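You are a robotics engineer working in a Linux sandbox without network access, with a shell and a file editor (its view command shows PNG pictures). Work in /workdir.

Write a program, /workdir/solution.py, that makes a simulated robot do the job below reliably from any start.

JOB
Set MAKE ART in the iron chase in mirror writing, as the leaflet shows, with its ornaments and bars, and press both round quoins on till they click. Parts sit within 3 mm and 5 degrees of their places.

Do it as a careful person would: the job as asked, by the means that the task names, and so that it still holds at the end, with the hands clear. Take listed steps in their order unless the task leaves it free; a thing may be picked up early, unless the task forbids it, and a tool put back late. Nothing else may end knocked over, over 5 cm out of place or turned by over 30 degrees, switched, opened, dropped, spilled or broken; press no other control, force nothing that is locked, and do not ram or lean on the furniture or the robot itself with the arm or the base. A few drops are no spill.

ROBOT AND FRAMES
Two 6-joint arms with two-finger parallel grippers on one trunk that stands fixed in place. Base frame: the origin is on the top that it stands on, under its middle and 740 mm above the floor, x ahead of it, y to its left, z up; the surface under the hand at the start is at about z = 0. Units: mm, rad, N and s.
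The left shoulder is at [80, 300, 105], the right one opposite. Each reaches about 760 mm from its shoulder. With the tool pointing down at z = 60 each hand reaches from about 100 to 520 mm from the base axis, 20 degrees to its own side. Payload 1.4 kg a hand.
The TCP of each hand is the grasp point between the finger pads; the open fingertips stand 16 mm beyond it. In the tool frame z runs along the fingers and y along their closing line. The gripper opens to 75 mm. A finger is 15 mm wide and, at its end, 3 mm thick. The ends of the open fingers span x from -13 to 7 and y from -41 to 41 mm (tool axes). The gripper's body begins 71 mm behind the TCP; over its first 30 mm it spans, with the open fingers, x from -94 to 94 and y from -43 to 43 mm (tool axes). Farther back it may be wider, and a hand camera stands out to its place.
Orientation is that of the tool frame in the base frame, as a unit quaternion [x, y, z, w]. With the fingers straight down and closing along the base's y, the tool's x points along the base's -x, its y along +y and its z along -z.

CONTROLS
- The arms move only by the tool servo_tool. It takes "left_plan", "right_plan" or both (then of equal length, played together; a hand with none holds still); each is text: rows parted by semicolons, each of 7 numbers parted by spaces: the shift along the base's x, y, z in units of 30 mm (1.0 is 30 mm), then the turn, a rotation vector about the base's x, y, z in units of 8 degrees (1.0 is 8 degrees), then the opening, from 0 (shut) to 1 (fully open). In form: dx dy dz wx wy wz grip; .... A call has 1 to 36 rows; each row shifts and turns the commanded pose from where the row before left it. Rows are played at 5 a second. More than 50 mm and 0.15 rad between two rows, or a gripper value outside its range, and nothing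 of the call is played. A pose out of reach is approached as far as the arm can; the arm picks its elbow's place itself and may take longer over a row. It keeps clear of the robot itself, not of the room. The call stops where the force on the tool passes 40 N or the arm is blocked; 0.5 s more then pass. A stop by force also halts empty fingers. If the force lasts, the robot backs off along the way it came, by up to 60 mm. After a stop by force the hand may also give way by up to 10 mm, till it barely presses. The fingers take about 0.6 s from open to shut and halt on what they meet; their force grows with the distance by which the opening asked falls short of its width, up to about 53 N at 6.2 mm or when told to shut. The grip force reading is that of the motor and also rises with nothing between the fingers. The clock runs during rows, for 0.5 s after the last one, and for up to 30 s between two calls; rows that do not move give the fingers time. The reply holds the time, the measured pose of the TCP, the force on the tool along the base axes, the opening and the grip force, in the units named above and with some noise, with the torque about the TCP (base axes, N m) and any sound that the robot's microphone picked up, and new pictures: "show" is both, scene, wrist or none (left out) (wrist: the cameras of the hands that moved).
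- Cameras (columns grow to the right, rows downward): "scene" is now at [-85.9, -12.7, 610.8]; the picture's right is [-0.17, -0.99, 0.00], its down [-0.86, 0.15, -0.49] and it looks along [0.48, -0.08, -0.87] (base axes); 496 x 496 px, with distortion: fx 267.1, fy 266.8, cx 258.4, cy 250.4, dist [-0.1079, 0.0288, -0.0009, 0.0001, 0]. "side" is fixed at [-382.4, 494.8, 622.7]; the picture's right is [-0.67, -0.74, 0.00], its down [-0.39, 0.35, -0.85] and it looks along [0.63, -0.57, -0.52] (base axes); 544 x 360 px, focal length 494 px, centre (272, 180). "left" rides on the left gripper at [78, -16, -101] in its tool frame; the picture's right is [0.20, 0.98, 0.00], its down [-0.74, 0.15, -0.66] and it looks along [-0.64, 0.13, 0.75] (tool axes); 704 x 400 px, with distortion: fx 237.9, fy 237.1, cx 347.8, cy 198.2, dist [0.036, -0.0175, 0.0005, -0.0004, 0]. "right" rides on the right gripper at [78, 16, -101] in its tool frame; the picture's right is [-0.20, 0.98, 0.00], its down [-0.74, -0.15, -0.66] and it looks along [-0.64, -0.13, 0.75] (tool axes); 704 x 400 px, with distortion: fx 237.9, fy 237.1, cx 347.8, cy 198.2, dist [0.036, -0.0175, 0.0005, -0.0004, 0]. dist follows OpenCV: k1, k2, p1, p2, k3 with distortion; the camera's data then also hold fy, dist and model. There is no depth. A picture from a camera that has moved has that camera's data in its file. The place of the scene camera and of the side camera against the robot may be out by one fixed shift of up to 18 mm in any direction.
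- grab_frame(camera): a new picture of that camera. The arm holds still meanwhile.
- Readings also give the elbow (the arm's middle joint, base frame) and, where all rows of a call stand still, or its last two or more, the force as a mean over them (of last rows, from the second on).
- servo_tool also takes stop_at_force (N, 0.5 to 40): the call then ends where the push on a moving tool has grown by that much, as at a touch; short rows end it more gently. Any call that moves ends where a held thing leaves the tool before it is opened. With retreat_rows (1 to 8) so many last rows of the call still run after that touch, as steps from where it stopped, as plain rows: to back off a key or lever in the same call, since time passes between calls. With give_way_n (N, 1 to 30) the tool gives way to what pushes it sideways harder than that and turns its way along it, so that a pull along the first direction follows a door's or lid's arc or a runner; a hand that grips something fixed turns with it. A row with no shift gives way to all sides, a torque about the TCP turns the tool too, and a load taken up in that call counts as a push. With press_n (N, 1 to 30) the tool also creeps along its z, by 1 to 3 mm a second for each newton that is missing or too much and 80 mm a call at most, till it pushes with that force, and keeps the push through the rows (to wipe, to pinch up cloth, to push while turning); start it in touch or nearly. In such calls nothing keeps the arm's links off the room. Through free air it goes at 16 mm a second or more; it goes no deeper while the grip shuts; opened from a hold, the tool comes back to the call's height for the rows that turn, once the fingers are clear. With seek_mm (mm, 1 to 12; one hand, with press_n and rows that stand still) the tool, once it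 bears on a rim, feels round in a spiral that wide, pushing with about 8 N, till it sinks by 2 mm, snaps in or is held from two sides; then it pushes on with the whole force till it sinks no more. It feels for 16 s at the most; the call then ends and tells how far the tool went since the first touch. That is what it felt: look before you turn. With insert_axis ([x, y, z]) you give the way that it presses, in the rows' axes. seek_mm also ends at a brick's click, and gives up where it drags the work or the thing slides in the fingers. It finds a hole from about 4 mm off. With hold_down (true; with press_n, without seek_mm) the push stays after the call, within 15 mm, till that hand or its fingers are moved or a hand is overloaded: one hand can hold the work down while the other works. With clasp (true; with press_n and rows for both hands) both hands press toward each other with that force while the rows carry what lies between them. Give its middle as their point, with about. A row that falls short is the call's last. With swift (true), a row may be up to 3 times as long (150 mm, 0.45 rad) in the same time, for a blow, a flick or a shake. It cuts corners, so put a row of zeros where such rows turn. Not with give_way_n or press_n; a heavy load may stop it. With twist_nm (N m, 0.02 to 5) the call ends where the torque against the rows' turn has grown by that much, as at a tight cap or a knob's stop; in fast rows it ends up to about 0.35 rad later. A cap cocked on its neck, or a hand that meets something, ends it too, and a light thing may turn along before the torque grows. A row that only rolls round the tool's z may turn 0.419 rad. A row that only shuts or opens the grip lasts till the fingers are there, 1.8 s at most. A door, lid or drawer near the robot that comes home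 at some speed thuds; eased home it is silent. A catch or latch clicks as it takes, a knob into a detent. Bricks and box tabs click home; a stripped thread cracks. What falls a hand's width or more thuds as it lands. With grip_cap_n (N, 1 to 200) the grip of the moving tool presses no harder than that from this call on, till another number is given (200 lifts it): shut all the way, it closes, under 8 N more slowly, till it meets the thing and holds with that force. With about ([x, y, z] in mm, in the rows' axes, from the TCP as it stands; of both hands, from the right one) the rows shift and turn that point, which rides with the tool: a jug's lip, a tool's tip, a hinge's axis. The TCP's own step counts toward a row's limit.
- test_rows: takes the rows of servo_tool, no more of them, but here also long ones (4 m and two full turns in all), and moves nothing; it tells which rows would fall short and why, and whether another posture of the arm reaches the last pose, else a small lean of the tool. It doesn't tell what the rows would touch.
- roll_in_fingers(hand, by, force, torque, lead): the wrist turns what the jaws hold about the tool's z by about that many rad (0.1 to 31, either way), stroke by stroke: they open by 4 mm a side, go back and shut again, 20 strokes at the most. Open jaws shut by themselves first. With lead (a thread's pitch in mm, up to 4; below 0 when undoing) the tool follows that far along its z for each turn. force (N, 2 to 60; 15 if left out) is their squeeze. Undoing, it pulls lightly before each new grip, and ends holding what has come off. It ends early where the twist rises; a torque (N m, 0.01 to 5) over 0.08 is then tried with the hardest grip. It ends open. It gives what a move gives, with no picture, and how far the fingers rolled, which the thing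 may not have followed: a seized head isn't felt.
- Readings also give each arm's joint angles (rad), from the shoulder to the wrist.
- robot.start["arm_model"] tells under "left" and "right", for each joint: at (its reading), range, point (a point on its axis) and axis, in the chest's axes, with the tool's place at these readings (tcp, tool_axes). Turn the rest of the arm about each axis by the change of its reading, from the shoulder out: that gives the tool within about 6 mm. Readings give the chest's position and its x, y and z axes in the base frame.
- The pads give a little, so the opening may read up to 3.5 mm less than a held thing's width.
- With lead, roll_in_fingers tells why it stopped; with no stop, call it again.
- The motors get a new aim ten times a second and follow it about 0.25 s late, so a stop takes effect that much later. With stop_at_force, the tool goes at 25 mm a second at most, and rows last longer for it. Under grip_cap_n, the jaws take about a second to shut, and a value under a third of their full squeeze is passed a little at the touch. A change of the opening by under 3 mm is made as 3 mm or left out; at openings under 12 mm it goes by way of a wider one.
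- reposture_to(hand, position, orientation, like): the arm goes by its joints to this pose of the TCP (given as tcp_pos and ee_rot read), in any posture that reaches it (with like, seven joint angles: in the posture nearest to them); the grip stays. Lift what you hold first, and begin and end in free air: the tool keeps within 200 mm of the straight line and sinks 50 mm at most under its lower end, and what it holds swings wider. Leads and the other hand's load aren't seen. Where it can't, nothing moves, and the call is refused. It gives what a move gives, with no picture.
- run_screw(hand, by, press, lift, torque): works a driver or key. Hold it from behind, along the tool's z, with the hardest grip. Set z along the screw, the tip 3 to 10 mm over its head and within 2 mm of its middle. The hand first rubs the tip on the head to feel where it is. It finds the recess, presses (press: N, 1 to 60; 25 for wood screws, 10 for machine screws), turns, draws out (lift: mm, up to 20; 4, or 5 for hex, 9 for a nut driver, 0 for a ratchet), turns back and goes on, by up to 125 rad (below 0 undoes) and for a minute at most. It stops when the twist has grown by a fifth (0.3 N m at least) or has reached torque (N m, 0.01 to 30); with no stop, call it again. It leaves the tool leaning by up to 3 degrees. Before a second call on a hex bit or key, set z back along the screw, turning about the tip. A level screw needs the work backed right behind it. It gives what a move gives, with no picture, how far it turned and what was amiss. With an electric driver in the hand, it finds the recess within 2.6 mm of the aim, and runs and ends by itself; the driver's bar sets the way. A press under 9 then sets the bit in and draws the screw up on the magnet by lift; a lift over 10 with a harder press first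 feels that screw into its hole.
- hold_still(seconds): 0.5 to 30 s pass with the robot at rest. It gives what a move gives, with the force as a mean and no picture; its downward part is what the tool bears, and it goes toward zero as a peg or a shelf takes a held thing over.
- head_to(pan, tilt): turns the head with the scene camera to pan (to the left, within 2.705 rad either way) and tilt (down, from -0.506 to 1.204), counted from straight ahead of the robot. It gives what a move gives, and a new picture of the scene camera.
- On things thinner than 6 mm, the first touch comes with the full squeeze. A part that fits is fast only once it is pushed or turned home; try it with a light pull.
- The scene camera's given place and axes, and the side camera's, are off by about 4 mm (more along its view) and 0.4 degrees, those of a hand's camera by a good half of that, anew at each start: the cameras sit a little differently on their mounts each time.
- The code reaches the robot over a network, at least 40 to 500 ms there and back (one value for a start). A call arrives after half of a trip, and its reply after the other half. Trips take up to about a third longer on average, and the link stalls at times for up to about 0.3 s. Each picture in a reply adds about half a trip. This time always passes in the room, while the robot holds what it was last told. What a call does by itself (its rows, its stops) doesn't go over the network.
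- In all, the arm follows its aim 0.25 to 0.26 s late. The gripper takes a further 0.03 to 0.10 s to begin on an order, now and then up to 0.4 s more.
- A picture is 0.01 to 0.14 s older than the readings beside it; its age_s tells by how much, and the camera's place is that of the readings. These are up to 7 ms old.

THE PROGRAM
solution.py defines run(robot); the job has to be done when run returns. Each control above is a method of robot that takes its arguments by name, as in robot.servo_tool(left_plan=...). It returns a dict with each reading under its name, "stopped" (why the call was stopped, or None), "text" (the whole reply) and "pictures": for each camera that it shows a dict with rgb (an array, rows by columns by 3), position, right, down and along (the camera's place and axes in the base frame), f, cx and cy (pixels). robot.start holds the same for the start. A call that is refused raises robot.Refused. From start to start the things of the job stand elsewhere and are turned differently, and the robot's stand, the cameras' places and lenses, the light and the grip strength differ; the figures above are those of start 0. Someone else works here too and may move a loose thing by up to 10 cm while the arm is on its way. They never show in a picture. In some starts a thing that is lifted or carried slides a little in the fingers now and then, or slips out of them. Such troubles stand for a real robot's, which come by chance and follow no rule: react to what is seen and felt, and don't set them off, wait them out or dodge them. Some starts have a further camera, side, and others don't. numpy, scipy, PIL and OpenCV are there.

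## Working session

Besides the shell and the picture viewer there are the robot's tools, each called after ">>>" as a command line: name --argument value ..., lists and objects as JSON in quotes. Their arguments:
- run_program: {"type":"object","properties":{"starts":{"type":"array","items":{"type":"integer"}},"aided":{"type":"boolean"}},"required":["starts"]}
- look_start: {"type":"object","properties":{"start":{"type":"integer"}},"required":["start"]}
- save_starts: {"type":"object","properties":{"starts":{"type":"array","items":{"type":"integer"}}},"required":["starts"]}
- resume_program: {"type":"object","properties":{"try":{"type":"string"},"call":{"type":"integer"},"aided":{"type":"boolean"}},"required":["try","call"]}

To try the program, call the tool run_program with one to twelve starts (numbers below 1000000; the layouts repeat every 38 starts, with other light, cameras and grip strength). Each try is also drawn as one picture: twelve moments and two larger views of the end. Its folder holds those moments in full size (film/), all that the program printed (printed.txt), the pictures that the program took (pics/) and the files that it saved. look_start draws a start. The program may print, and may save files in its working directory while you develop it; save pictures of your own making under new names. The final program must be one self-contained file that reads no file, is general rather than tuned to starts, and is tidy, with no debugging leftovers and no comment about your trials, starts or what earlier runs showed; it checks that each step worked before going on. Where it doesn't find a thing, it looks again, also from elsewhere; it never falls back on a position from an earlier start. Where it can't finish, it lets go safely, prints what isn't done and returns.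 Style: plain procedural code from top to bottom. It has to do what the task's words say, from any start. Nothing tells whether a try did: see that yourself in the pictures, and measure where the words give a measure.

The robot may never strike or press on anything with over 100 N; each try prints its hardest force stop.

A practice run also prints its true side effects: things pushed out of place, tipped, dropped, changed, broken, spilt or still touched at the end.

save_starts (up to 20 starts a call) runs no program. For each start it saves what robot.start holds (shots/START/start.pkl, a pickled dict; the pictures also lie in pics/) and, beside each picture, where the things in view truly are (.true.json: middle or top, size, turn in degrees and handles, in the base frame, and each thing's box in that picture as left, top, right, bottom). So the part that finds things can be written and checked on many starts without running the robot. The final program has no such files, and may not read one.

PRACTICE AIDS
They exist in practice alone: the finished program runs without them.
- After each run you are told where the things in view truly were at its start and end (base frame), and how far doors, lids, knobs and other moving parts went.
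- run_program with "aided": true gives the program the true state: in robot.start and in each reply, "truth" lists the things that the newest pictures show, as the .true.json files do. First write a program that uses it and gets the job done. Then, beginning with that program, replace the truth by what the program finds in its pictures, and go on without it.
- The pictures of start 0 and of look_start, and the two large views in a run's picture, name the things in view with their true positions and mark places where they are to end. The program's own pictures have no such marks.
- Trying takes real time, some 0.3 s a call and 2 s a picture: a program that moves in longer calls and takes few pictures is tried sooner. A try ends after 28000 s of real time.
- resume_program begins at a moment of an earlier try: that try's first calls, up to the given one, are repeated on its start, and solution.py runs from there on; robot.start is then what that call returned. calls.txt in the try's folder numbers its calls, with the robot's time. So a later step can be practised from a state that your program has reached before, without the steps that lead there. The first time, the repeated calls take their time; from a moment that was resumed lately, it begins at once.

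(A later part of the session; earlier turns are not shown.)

```bash
cd /workdir && ls && wc -l src/*.py && cat src/10_head.py src/20_geom.py
```

```text
__pycache__
allt.pkl
build.sh
dev
fing.pkl
leaflets.pkl
parts.pkl
parts2.pkl
pics
rect.py
runs
shots
solution.py
src
start0
stats.py
t.sh
v
views.pkl
views2.pkl
   78 src/10_head.py
  124 src/20_geom.py
  235 src/30_edges.py
   97 src/40_room.py
  311 src/50_move.py
  203 src/60_look.py
  277 src/70_find.py
  197 src/80_plan.py
  196 src/85_work.py
   92 src/87_quoin.py
  167 src/90_run.py
 1977 total
"""Sets the printing form MAKE ART in the iron chase and locks it with the two quoins.

Units are mm, rad and N. Poses are 4 x 4 matrices. The frame of the chase and of each part has its
origin in the middle of its underside, x along the lines of type and y up the letters.
"""
import re
from types import SimpleNamespace as Record

import cv2
import numpy as np
from scipy.ndimage import gaussian_filter1d, maximum_filter1d
from scipy.spatial.transform import Rotation

# ---------------------------------------------------------------- the form, as the leaflet shows it

OUTER, INNER, WALL_TOP, FLOOR = (102.5, 83.8), (88.5, 69.8), 13., 5.
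PINS, PIN_TOP = ((-75.5, 14.2), (20.5, -56.8)), 15.
BLOCK_TOP, GLYPH_TOP, QUOIN_FOOT = 21., 23.2, 11.1
SIZE = {'M': (40, 42, BLOCK_TOP), 'A': (34, 42, BLOCK_TOP), 'K': (33, 42, BLOCK_TOP), 'E': (28, 42, BLOCK_TOP),
        'R': (32, 42, BLOCK_TOP), 'T': (30, 42, BLOCK_TOP), 'diamond': (20, 42, BLOCK_TOP),
        'tree': (20, 42, BLOCK_TOP), 'long bar': (136, 14, 14), 'side bar': (110, 14, 14), 'quoin': (26, 26, 19)}
HALF_TURN_ALIKE = ('diamond', 'long bar', 'side bar')
LENGTHWISE = {'long bar': 0, 'side bar': 1}   # the chase's axis along which a bar lies
GLYPHS = {
    'M': [[(-18, 18.6), (-18, -18.4), (-11.1, -18.4), (-10.7, 6.7), (-3.4, -12.8), (3.4, -12.8), (10.7, 6.7),
           (11.1, -18.4), (18, -18.4), (18, 18.6), (7.3, 18.6), (0, -2.5), (-7.3, 18.6)]],
    'A': [[(-3.8, 18.5), (-14.9, -18.3), (-7.3, -18.3), (-5.1, -11), (5.1, -11), (7.3, -18.3), (14.9, -18.3),
           (3.8, 18.5)], [(0, 5.4), (3, -4.4), (-3, -4.4)]],
    'K': [[(14.3, 18.4), (7.3, 18.4), (7.2, .8), (-5.4, 18.4), (-13.6, 18.4), (-3.5, 3.7), (-14.2, -18.3),
           (-6, -18.3), (1.8, -2.9), (7.3, -4.2), (7.3, -18.3), (14.3, -18.3)]],
    'E': [[(11.9, 18.3), (-11.9, 18.3), (-11.9, 11.5), (4.9, 11.5), (4.9, 3.2), (-8.2, 3.2), (-8.2, -3.2),
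           (4.9, -3.2), (4.9, -11.5), (-11.9, -11.5), (-11.9, -18.3), (11.9, -18.3)]],
    'R': [[(13.8, 18.5), (-1.7, 18.5), (-7.9, 16.9), (-12, 12.8), (-13.7, 7.6), (-12.1, 1.9), (-6.3, -3.3),
           (-14, -18.5), (-5.8, -18.5), (1.7, -3.7), (6.7, -3.8), (6.7, -18.5), (13.8, -18.5)],
          [(-6.2, 10), (-2.2, 12), (6.7, 11.9), (6.7, 2.8), (-3.3, 2.9), (-6.3, 5.8)]],
    'T': [[(-12.9, 18.4), (-12.9, 11.2), (-3.6, 11.2), (-3.6, -18.5), (3.6, -18.5), (3.6, 11.2), (12.9, 11.2),
           (12.9, 18.4)]],
    'diamond': [[(0, 15), (-8, 0), (0, -15), (8, 0)]],
    'tree': [[(0, 18.8), (-5.6, 2), (-2.6, 1.4), (-7.8, -11.4), (-2, -11.7), (-1.9, -19), (1.9, -19), (2, -11.7),
              (7.8, -11.4), (2.6, 1.4), (5.6, 2)]]}
# Kind, x, y and turn of each place in the chase, in the leaflet's order.
PLACES = (('M', 68.5, 48.8, 0), ('A', 31.5, 48.8, 0), ('K', -2, 48.8, 0), ('E', -32.5, 48.8, 0),
          ('long bar', 20.5, 20.8, 0),
          ('diamond', 78.5, -7.2, 0), ('A', 51.5, -7.2, 0), ('R', 18.5, -7.2, 0), ('T', -12.5, -7.2, 0),
          ('tree', -37.5, -7.2, 0),
          ('long bar', 20.5, -35.2, 0), ('side bar', -54.5, 14.8, np.pi / 2),
          ('quoin', *PINS[0], 0), ('quoin', *PINS[1], 0))

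# ---------------------------------------------------------------- the robot

HANDS = ('left', 'right')
BASE = {'left': np.array([60., 300., 105.]), 'right': np.array([60., -300., 105.])}
JOINT_AT = np.array([[0, 0, 0], [20, 0, 0], [20, 0, 264], [265, 0, 324], [265, 0, 250], [265, 0, 250]], float)
JOINT_AXIS = np.array([[0, 0, 1], [0, 1, 0], [0, 1, 0], [0, 1, 0], [1, 0, 0], [0, 0, 1]], float)
JOINT_LOW = np.array([-2.55, -1.50, -1.17, -3.05, -1.48, -2.05])
JOINT_HIGH = np.array([2.55, 2.0, 1.45, -0.04, 1.48, 2.05])
# How far a joint's command has to lead it, backward and forward, and how much more for each mm of reach.
FRICTION = np.array([[-.0045, -.002, -.009, -.008, -.006, -.0065], [.0045, .006, .008, .005, .006, .0065]])
PER_REACH = np.array([[0, -3.6e-5, 0, 0, 0, 0], [0, 1.1e-5, 1.4e-5, 0, 0, 0]])
BACKLASH = np.array([.003, .0015, 0, 0, 0, 0])         # how far a link trails its motor
STIFFNESS = np.array([80, 80, 80, 10, 10, 10]) * 1e3   # N mm for each rad that a joint is held off its command
SHOULDER, WRIST = [1], [3, 4, 5]
TIP = np.array([0., 0., 18.])
DOWN = np.diag([-1., 1., -1.])
# Outline of a finger as its camera sees it: tool x, distance from its gripping face, tool z.
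FINGER = np.array([[-47.2, 2.1, -33], [-10.7, -.1, 8], [-1.8, .2, 16], [5.2, 1.4, 16], [6.3, 2.5, 16],
                   [6.5, 7.5, -12.5], [6.7, 21.4, -46]])
MOUNT = {'left': ((-.599, -.4884, 1.3038), (78, -16, -101)), 'right': ((-.5152, -.6325, 1.6896), (78, 16, -101))}


class GiveUp(Exception):
    """The job can't be carried on."""


class Setback(Exception):
    """A step didn't work; it can be tried anew after a fresh look."""


# ---------------------------------------------------------------- geometry

def rot(vector):
    return cv2.Rodrigues(np.asarray(vector, float))[0]


def turn_of(R):
    return Rotation.from_matrix(R).as_rotvec()


def frame(R=np.eye(3), p=(0, 0, 0)):
    T = np.eye(4)
    T[:3, :3], T[:3, 3] = R, p
    return T


def shift(x, y, z):
    return frame(p=(x, y, z))


def flat(x, y, yaw, z=0.):
    return frame(rot([0, 0, yaw]), (x, y, z))


def inv(T):
    return frame(T[:3, :3].T, -T[:3, :3].T @ T[:3, 3])


def apply(T, points):
    return np.asarray(points, float) @ T[:3, :3].T + T[:3, 3]


def nudged(T, twist):
    return T @ frame(rot(twist[3:]), twist[:3])


def twist_between(A, B):
    D = inv(A) @ B
    return np.r_[D[:3, 3], turn_of(D[:3, :3])]


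def yaw_of(T):
    return np.arctan2(T[1, 0] - T[0, 1], T[0, 0] + T[1, 1])


def levelled(T, z=0.):
    return flat(T[0, 3], T[1, 3], yaw_of(T), z)


def wrap(angle, period=2 * np.pi):
    return (angle + period / 2) % period - period / 2


def tool(p, yaw, lean=0., side=0.):
    """A tool pose with the fingers down; lean swings them away from the camera, side along their closing line."""
    return frame(rot([0, 0, yaw]) @ rot([0, -lean, 0]) @ rot([side, 0, 0]) @ DOWN, p)


def chain(hand, q):
    """The tool pose at joint angles q, with a point on each joint's axis and that axis."""
    G, points, axes = frame(p=BASE[hand]), [], []
    for at, axis, angle in zip(JOINT_AT, JOINT_AXIS, q):
        points.append(apply(G, at))
        axes.append(G[:3, :3] @ axis)
        R = rot(axis * angle)
        G = G @ frame(R, at - R @ at)
    return G @ frame(DOWN, (221, 0, 83.7)), np.array(points), np.array(axes)


def fk(hand, q):
    return chain(hand, q)[0]


def ik(hand, T):
    """Joint angles for one tool pose or a stack of them."""
    wrist = T[..., :3, :3] @ np.array([-44, 0, -166.3]) + T[..., :3, 3] - BASE[hand]
    yaw = np.arctan2(wrist[..., 1], wrist[..., 0])
    R, c, s = T[..., :3, :3] @ DOWN, np.cos(yaw)[..., None], np.sin(yaw)[..., None]
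    ahead, across = c * R[..., 0, :] + s * R[..., 1, :], c * R[..., 1, :] - s * R[..., 0, :]
    side = -np.arcsin(np.clip(across[..., 2], -1, 1))
    pitch = np.arctan2(ahead[..., 2], R[..., 2, 2])
    roll = np.arctan2(across[..., 0], across[..., 1])
    r = np.hypot(wrist[..., 0], wrist[..., 1]) - 20 + 74 * np.sin(pitch)
    z = wrist[..., 2] + 74 * np.cos(pitch)
    upper, fore = 264., np.hypot(245, 60)
    bend = np.arccos(np.clip((r * r + z * z - upper ** 2 - fore ** 2) / (2 * upper * fore), -1, 1))
    shoulder = np.arctan2(r, z) - np.arctan2(fore * np.sin(bend), upper + fore * np.cos(bend))
    elbow = bend - np.arctan2(245, 60)
    return np.stack([yaw, shoulder, elbow, pitch - shoulder - elbow, side, roll], -1)


def joint_room(q):
    return np.minimum(q - JOINT_LOW, JOINT_HIGH - q).min(-1)


def box(pose, low, high):
    return inv(pose), np.array(low, float), np.array(high, float)


def part_box(kind, pose):
    x, y, z = SIZE[kind]
    return box(pose, (-x / 2, -y / 2, 0), (x / 2, y / 2, z))


def chase_boxes(pose):
    (ox, oy), (ix, iy) = OUTER, INNER
    return [box(pose, (-ox, iy, 0), (ox, oy, WALL_TOP)), box(pose, (-ox, -oy, 0), (ox, -iy, WALL_TOP)),
            box(pose, (ix, -oy, 0), (ox, oy, WALL_TOP)), box(pose, (-ox, -oy, 0), (-ix, oy, WALL_TOP)),
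            box(pose, (-ox, -oy, 0), (ox, oy, FLOOR))]


def hidden(eye, points, boxes):
    """Which points have one of the boxes between them and the eye."""
    out = np.zeros(len(points), bool)
    for into, low, high in boxes:
        start = apply(into, eye)
        way = apply(into, points) - start
        way[np.abs(way) < 1e-9] = 1e-9
        a, b = (low + .15 - start) / way, (high - .15 - start) / way
        enter, leave = np.minimum(a, b).max(1), np.maximum(a, b).min(1)
        out |= (enter < leave) & (enter < .999) & (leave > 0)
    return out
```

```bash
cd /workdir && cat src/40_room.py src/50_move.py
```

```text
# ---------------------------------------------------------------- room for the hand

def finger_points(opening):
    """Points all over both fingers, in the tool's frame."""
    points = []
    for height in (0, 2, 4, 7, 10, 13, 16, 19, 23, 28, 36, 46, 58, 70):
        thick = np.interp(height, (0, 28.5, 62, 70), (3, 7.5, 21.4, 26))
        back = np.interp(height, (0, 8, 49, 75), (-2, -11, -47, -70))
        for x in np.linspace(back, 6.5, int(min((6.5 - back) / 4, 6)) + 2):
            points += [(x, side * (opening / 2 + depth), 16 - height) for side in (-1, 1) for depth in (0, thick)]
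    return np.array(points)


def hand_balls(hand, opening):
    """The hand and wrist as rows of centre and radius, in the tool's frame."""
    fingers = finger_points(opening)
    body = [(x, y, -87, 20) for x in (-74, -52, -30, -8) for y in (-44, -22, 0, 22, 44)]
    body += [(-44, 0, z, 42) for z in (-130, -165, -200, -240)]
    body += [(*MOUNT[hand][1], 18), (50, MOUNT[hand][1][1], -110, 14), (20, MOUNT[hand][1][1], -115, 14)]
    return np.vstack([np.c_[fingers, np.zeros(len(fingers))], body])


def part_balls(kind, pose):
    """Points on a part's lower and upper rim, as balls without radius."""
    x, y, z = np.array(SIZE[kind]) * (.5, .5, 1)
    rims = [circle(0, 0, h, x, 16) if kind == 'quoin' else outline(corners(x, y, h), 4) for h in (0, z)]
    points = np.vstack([rim[:, :3] for rim in rims] + ([] if kind == 'quoin' else [corners(x, y, 0)]))
    return np.c_[apply(pose, points), np.zeros(len(points))]


def distances(points, boxes):
    """How far each point is from the nearest box; inside one it is below zero."""
    least = np.full(points.shape[:-1], np.inf)
    for into, low, high in boxes:
        local = apply(into, points)
        beyond = np.maximum(low - local, local - high)
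        least = np.minimum(least, np.linalg.norm(np.maximum(beyond, 0), axis=-1) + np.minimum(beyond.max(-1), 0))
    return least


def clearance(poses, balls, boxes):
    """The least distance between the boxes and the balls, carried to each of the poses."""
    return (distances(np.array([apply(T, balls[:, :3]) for T in poses]), boxes) - balls[:, 3]).min()


def lowest(pose, balls):
    return (apply(pose, balls[:, :3])[:, 2] - balls[:, 3]).min()


def robot_boxes():
    """The mast of the head and the feet of the arms."""
    boxes = [box(flat(0, 0, yaw), (-52, -52, 0), (52, 22, 60)) for yaw in np.arange(8) * np.pi / 4]
    boxes.append(box(frame(rot([0, -.28, 0]), (0, 0, 40)), (-32, -32, 0), (32, 32, 600)))
    for hand in HANDS:
        foot = shift(*BASE[hand][:2], 0)
        boxes += [box(foot, (-52, -52, 0), (52, 52, 150)), box(foot, (-42, -105, 0), (42, 105, 22))]
    return boxes


def pose_of(job, part):
    return part.pose if part.seat is None else job.chase @ part.seat


def obstacles(job, arm=None, near=None, without=None):
    """Boxes for all that the arm's hand must not meet; with near, parts far from that point are left out."""
    boxes = job.furniture + robot_boxes() + chase_boxes(job.chase)[:4]
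    boxes += [box(flat(*BASE[other.hand][:2], other.rest), (-170, -65, 125), (265, 65, 480))
              for other in job.arms.values() if arm is not None and other is not arm]
    boxes += [box(job.chase, (x - 3, y - 3, 0), (x + 3, y + 3, PIN_TOP)) for x, y in PINS]
    for part in job.parts:
        if part is without or part.held:
            continue
        pose = pose_of(job, part)
        if near is None or np.linalg.norm(pose[:2, 3] - near[:2]) < 220:
            into, low, high = part_box(part.kind, pose)
            boxes.append((into, low, high + (0, 0, 1.5 if part.kind in GLYPHS else 0)))
    return boxes


def foot_room(hand, poses):
    """About how much nearer to the foot of an arm the robot would let this hand come, at each of the poses."""
    balls = np.array([(-20, 22, -54, 108), (-20, -22, -54, 108), (*MOUNT[hand][1], 76), (-2, 0, 6, 75)])
    points = np.einsum('pij,nj->pni', poses[:, :3, :3], balls[:, :3]) + poses[:, None, :3, 3]
    points -= np.where(points[..., 1:2] > 0, BASE['left'], BASE['right'])
    points[..., 2] = np.maximum(points[..., 2] - 19, 0)
    return (np.linalg.norm(points, axis=2) - balls[:, 3]).min(1)


def reachable(job, arm, poses, margin=.04):
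    poses = np.array(poses)
    return (joint_room(ik(arm.hand, poses) - job.belief[arm.slots]) > margin) & (foot_room(arm.hand, poses) > -20)


def raised(pose, by):
    return shift(0, 0, by) @ pose


# ---------------------------------------------------------------- moving an arm

def read_joints(hand, reply):
    return ik(hand, frame(Rotation.from_quat(reply[hand + '_ee_rot']).as_matrix(), reply[hand + '_tcp_pos']))


def new_arm(hand, reply):
    """q is the joints' reading, aim their command, and play what the links lag behind the reading. troubles are
    postures in which a step went wrong, and levels are points of the table as this arm has measured them."""
    q, first = read_joints(hand, reply), 6 * HANDS.index(hand)
    return Record(hand=hand, slots=slice(first, first + 6), q=q, aim=q.copy(), play=np.zeros(6),
                  mount=frame(rot(MOUNT[hand][0]), MOUNT[hand][1]), opening=reply[hand + '_opening'],
                  asked=75., load=None, troubles=[], levels=[], parked=False, rest=.6 * np.sign(BASE[hand][1]))


def true_joints(job, arm):
    return arm.q + job.belief[arm.slots] + arm.play


def tool_pose(job, arm):
    return fk(arm.hand, true_joints(job, arm))


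def lose(job, part, pose, why='lost sight of the %s'):
    """Forgets a part that may not be where it was thought to be, and notes where to look for it."""
    job.parts = [other for other in job.parts if other is not part]
    job.lost_at = pose[:3, 3] * (1, 1, 0)
    for arm in job.arms.values():
        if arm.load is part:
            arm.load = None
    raise Setback(why % part.kind)


def rows_for(hand, a, b):
    step = twist_between(fk(hand, a), fk(hand, b))
    return int(max(np.linalg.norm(step[:3]) / 38, np.linalg.norm(step[3:]) / .125)) + 1


def rows_through(arm, commands):
    """The plan that takes the arm's command through these joint angles, one row for each."""
    poses = [fk(arm.hand, q) for q in [arm.aim, *commands]]
    rows = [np.r_[(b[:3, 3] - a[:3, 3]) / 30, np.degrees(turn_of(b[:3, :3] @ a[:3, :3].T)) / 8, arm.asked / 75]
            for a, b in zip(poses, poses[1:])]
    return {arm.hand + '_plan': '; '.join(' '.join('%.5f' % value for value in row) for row in rows)}


def playable(job, arm, commands):
    """How many of these joint commands the robot would play before the arm came too near to its own body."""
    places = np.array([fk(arm.hand, q)[:3, 3] for q in commands])
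    if np.abs(np.subtract(commands, arm.aim)).max() == 0 or distances(places, robot_boxes()).min() > 170:
        return len(commands)
    short = re.search(r'fall short: row (\d+)', job.robot.test_rows(**rows_through(arm, commands))['text'])
    return int(short[1]) - 1 if short else len(commands)


def send(job, arm, commands, still=2, **options):
    """Plays one row for each of the joint commands, then rows that stand still, and takes the readings."""
    stops = [arm.aim] + [np.clip(q, JOINT_LOW, JOINT_HIGH) for q in commands]
    commands = [q for a, b in zip(stops, stops[1:]) for q in np.linspace(a, b, rows_for(arm.hand, a, b) + 1)[1:]]
    commands += [stops[-1]] * still
    while commands:
        batch, commands = commands[:36], commands[36:]
        count = playable(job, arm, batch)
        barred, batch = count < len(batch), batch[:count] or [arm.aim]
        reply = job.robot.servo_tool(**rows_through(arm, batch), **options)
        q = read_joints(arm.hand, reply)
        arm.play = np.clip(arm.play - q + arm.q, -BACKLASH, BACKLASH)
        arm.q, arm.opening, arm.parked = q, reply[arm.hand + '_opening'], False
        arm.aim = q if reply['stopped'] else batch[-1]
        trace('send', job, arm, reply)  #D
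        if barred: trace('say', job, 'BARRED', count)  #D
        job.clicked |= re.search('heard:.*(snap|click)', reply['text']) is not None
        reply['stopped'] = reply['stopped'] or barred or 'out of reach' in reply['text']
        if reply['stopped']:
            break
    if arm.load is not None and arm.asked == 0:
        if reply['stopped'] and still > 1:
            send(job, arm, [], still=1)
        if arm.opening < arm.load.width - 7:
            lose(job, arm.load, tool_pose(job, arm), 'the %s slipped out of the fingers')
    return reply


def friction(arm, q):
    return FRICTION + PER_REACH * np.linalg.norm(fk(arm.hand, q)[:2, 3] - BASE[arm.hand][:2])


def follow(job, arm, path, ease_off=True):
    """Takes the arm through true joint angles, with commands that make up for friction and backlash.
    ease_off first takes back what the command lies beyond something that the hand has met."""
    here, play, lead, commands = true_joints(job, arm), arm.play, arm.aim - arm.q, []
    if ease_off:
        lead = np.clip(lead, *1.5 * friction(arm, here))
    for q in path:
        step, (back, forth) = q - here, friction(arm, q)
        moving = np.abs(step) > (.0008, .001, .0015, .0015, .002, .003)
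        needed = np.where(step > 0, np.maximum(forth, lead - step / 2), np.minimum(back, lead - step / 2))
        lead, play = np.where(moving, needed, lead), np.where(moving, -np.sign(step) * BACKLASH, play)
        if not commands:
            commands.append(here - job.belief[arm.slots] - play + lead)
        here = np.where(moving, q, here)
        commands.append(here - job.belief[arm.slots] - play + lead)
    return send(job, arm, commands)


def runs_free(arm):
    """Notes that the hand touches nothing, so that the command can't lie much beyond the friction."""
    lead, band = arm.aim - arm.q, friction(arm, arm.q)
    arm.aim = arm.q + np.clip(.8 * lead + .2 * np.clip(lead, *band), *2.5 * band)


def slacken(job, arm):
    """Puts the command of each joint in the middle of its friction, where the joint holds best."""
    send(job, arm, [arm.q + friction(arm, arm.q).mean(0)])


def straight(hand, start, goal, step):
    """Joint angles along the straight line between two poses of the tool, so many mm apart."""
    way, turn = goal[:3, 3] - start[:3, 3], turn_of(goal[:3, :3] @ start[:3, :3].T)
    count = int(max(np.linalg.norm(way) / step, np.linalg.norm(turn) / .06)) + 1
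    return list(ik(hand, np.array([frame(rot(turn * share) @ start[:3, :3], start[:3, 3] + way * share)
                                   for share in np.linspace(0, 1, count + 1)[1:]])))


def glide(job, arm, goal, step=8., ease_off=True):
    return follow(job, arm, straight(arm.hand, tool_pose(job, arm), goal, step), ease_off)


def fine_joints(hand, q, goal, slack=0.):
    """Joint angles that give the fingertips their place and turn in goal while base and elbow stay as in q, and
    the shoulder too if that leaves the height within slack. The hand tilts a little, but as friction holds those
    joints fast, the move ends more exactly than one of all joints."""
    for which in (WRIST, WRIST + SHOULDER):
        found = q.copy()
        for _ in range(4):
            pose, origins, axes = chain(hand, found)
            tip = apply(pose, TIP)
            off = np.r_[turn_of(goal[:3, :3] @ pose[:3, :3].T)[2], apply(goal, TIP) - tip]
            slopes = np.c_[axes[:, 2], np.cross(axes, tip - origins)][which, :len(which)]
            found[which] += np.clip(np.linalg.solve(slopes.T, off[:len(which)]), -.2, .2)
        if abs(off[3]) < slack:
            break
    return found


def above(arm, goal, up):
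    """The pose so far over the goal from which a fine move gets there without a tilt."""
    return fk(arm.hand, fine_joints(arm.hand, ik(arm.hand, goal), raised(goal, up)))


def creep(job, arm, goal, which=SHOULDER + WRIST, slack=0., ease_off=True):
    """Makes a fine move, or only the share that some joints have in it."""
    here = true_joints(job, arm)
    there = np.where(np.isin(range(6), which), fine_joints(arm.hand, here, goal, slack), here)
    rows = int(np.linalg.norm((fk(arm.hand, there) - fk(arm.hand, here))[:3, 3]) / 4) + 1
    return follow(job, arm, np.linspace(here, there, rows + 1)[1:], ease_off)


def miss(job, arm, goal):
    """How far the fingertips are from a pose, sideways and upward. A turn counts as it shows 50 mm away."""
    pose = tool_pose(job, arm)
    off, turn = apply(pose, TIP) - apply(goal, TIP), turn_of(pose[:3, :3] @ goal[:3, :3].T)
    return max(np.linalg.norm(off[:2]), 50 * abs(turn[2])), off[2]


def settle(job, arm, goal, within, slack=2.5):
    """Moves the tool to a pose and corrects it by the readings. Tells whether it got there or met something."""
    for attempt in range(6):
        aside, over = miss(job, arm, goal)
        fine = fine_joints(arm.hand, true_joints(job, arm), goal, slack)
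        near = np.linalg.norm(twist_between(goal, fk(arm.hand, fine))[3:]) < .03 + .008 * attempt
        trace('settle', job, arm, attempt, aside, over, near)  #D
        if near and aside < within + .3 * attempt and abs(over) < slack + .2 * attempt:
            return True
        if attempt == 5 or attempt > 0 and over > slack + (6.5 if attempt == 1 else 2.5):
            trace('say', job, 'BLOCKED' if attempt < 5 else 'UNSETTLED', aside, over)  #D
            return aside < within + 3 and abs(over) < slack + 2.5
        if near:
            reply = creep(job, arm, goal, slack=slack, ease_off=attempt == 0)
        else:
            reply = glide(job, arm, goal, ease_off=attempt == 0)
        if reply['stopped']:
            return False


def lead_for(hand, q, point, force):
    """How far the commands must lie beyond the joints for a point of the tool to push with a force."""
    pose, origins, axes = chain(hand, q)
    return np.cross(axes, apply(pose, point) - origins) @ force / STIFFNESS


def bear(job, arm, point, force):
    """Pushes with a point of the tool with a force, given along the base's axes, and eases off again."""
    lead = lead_for(arm.hand, true_joints(job, arm), point, force)
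    ramp = list(np.linspace(0, 1, int(np.linalg.norm(force) / 3) + 4)[1:])
    rest = arm.q + np.clip(arm.aim - arm.q, *friction(arm, arm.q))
    if send(job, arm, [rest + share * lead for share in ramp + [1] * 4 + ramp[::-2]] + [arm.q])['stopped']:
        send(job, arm, np.linspace(arm.aim, arm.q, 5)[1:])


def set_opening(job, arm, opening):
    arm.asked = float(np.clip(opening, 0, 75))
    return send(job, arm, [], still=4)


def balls_of(arm):
    balls = hand_balls(arm.hand, max(arm.opening, arm.asked))
    return balls if arm.load is None else np.vstack([balls, part_balls(arm.load.kind, arm.load.in_hand)])


def swing(hand, start, goal, balls):
    """Poses from start to goal, even in the joints and in the height of the hand's lowest point."""
    q0, q1 = ik(hand, start), ik(hand, goal)
    coarse = [fk(hand, q) for q in np.linspace(q0, q1, 7)]
    need = max(max(np.linalg.norm(d[:3]) / 30, np.linalg.norm(d[3:]) / .115)
               for d in map(twist_between, coarse, coarse[1:]))
    count = int(6 * need) + 1
    heights = np.linspace(lowest(start, balls), lowest(goal, balls), count + 1)
    poses = [fk(hand, q) for q in np.linspace(q0, q1, count + 1)]
    return [raised(T, height - lowest(T, balls)) for T, height in zip(poses, heights)][1:]


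def drawn_in(hand, pose, balls, radius, height):
    """The pose pulled toward the arm's foot, with the hand's lowest point at a height."""
    wrist = apply(pose, (-44, 0, -166.3)) - BASE[hand]
    inward = wrist[:2] * min(0, radius / np.linalg.norm(wrist[:2]) - 1)
    return shift(*inward, height - lowest(pose, balls)) @ pose


def folded(arm, yaw, height=35., lean=.2):
    return tool(BASE[arm.hand] + rot([0, 0, yaw]) @ (185, 0, height), yaw, lean)


def find_route(job, arm, goal, beyond=()):
    """Joint angles that take the hand over the things on the table and round the tall ones, or None.
    The robot must allow them, and the joint angles beyond as well."""
    start, balls = tool_pose(job, arm), balls_of(arm)
    berths = [(boxes, min(wanted, clearance([start, goal], balls, boxes) - 1))
              for boxes, wanted in [(obstacles(job, arm), 8), (job.tins, 8)] + [([b], 28) for b in job.furniture]]
    routes = [[]] + [[drawn_in(arm.hand, T, balls, radius, height) for T in ends]
                     for height in (45, 80, 130) for radius in (600, 380, 320, 260, 200)
                     for ends in ([start], [goal], [start, goal])]
    routes += [[folded(arm, ik(arm.hand, T)[0], *high) for T in (start, goal)] for high in ((120, .5), (260, 1.1))]
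    best, found = -.7, None
    for route in routes:
        stops = [start] + route + [goal]
        poses = [T for a, b in zip(stops, stops[1:]) for T in swing(arm.hand, a, b, balls)]
        if not reachable(job, arm, poses, .01).all():
            continue
        spare = min((clearance(poses, balls, boxes) - berth) / max(berth, 8) for boxes, berth in berths)
        if spare > best:
            joints = list(ik(arm.hand, np.array(poses)))
            some = joints[::-1 - len(joints) // 28][::-1]
            count = playable(job, arm, np.array(some + list(beyond)) - job.belief[arm.slots])
            if count == len(some) + len(beyond):
                best, found = spare, joints
            if best >= 0 or len(some) - 1 <= count < len(some) + len(beyond):
                break
    trace('travel', job, arm, best, [round(berth) for _, berth in berths], route)  #D
    return found


def travel(job, arm, goal):
    """Takes the hand to a pose by a clear route. Tells whether it got there."""
    joints = find_route(job, arm, goal)
    if joints is None:
        return False
    joints = [true_joints(job, arm)] + joints
    eased = [np.mean(joints[:2], 0)] + joints[1:-1] + [np.mean(joints[-2:], 0), joints[-1]]
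    arrived = not follow(job, arm, eased)['stopped'] and np.abs(miss(job, arm, goal)).max() < 15
    if arrived:
        runs_free(arm)
    return arrived


def rise(job, arm, height=40.):
    """Lifts the hand straight up till its lowest point is at that height, at first by a fine move."""
    for short in (2, 6):
        here, pose = true_joints(job, arm), tool_pose(job, arm)
        lift = height - lowest(pose, balls_of(arm))
        if lift > short:
            far = lift > 18 and reachable(job, arm, [raised(pose, lift)], .01)[0]
            first = fine_joints(arm.hand, here, raised(pose, 15 if far else lift))
            rest = straight(arm.hand, fk(arm.hand, first), raised(pose, lift), 10) if far else []
            if follow(job, arm, list(np.linspace(here, first, 4)[1:]) + rest)['stopped']:
                outward = rot([0, 0, here[0]]) @ (4 * short, 0, 0)
                glide(job, arm, shift(*outward) @ raised(pose, lift))


def park(job, arm):
    """Folds an arm away to its own side."""
    if arm.parked:
        return
    rise(job, arm)
    side, balls = np.sign(BASE[arm.hand][1]), balls_of(arm)
    for need in (45, 20):
        for yaw in side * np.array([.6, .9, .3, 1.2, 1.5, 0]):
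            goal = folded(arm, yaw)
            if clearance([goal], balls, obstacles(job)) > need and travel(job, arm, goal):
                arm.parked, arm.rest = True, yaw
                return
    raise GiveUp('the %s arm finds no way to its resting place' % arm.hand)


def use(job, hand):
    """The arm to work with, once the other one is out of the way."""
    park(job, job.arms[HANDS[1 - HANDS.index(hand)]])
    job.hand = hand
    return job.arms[hand]
```

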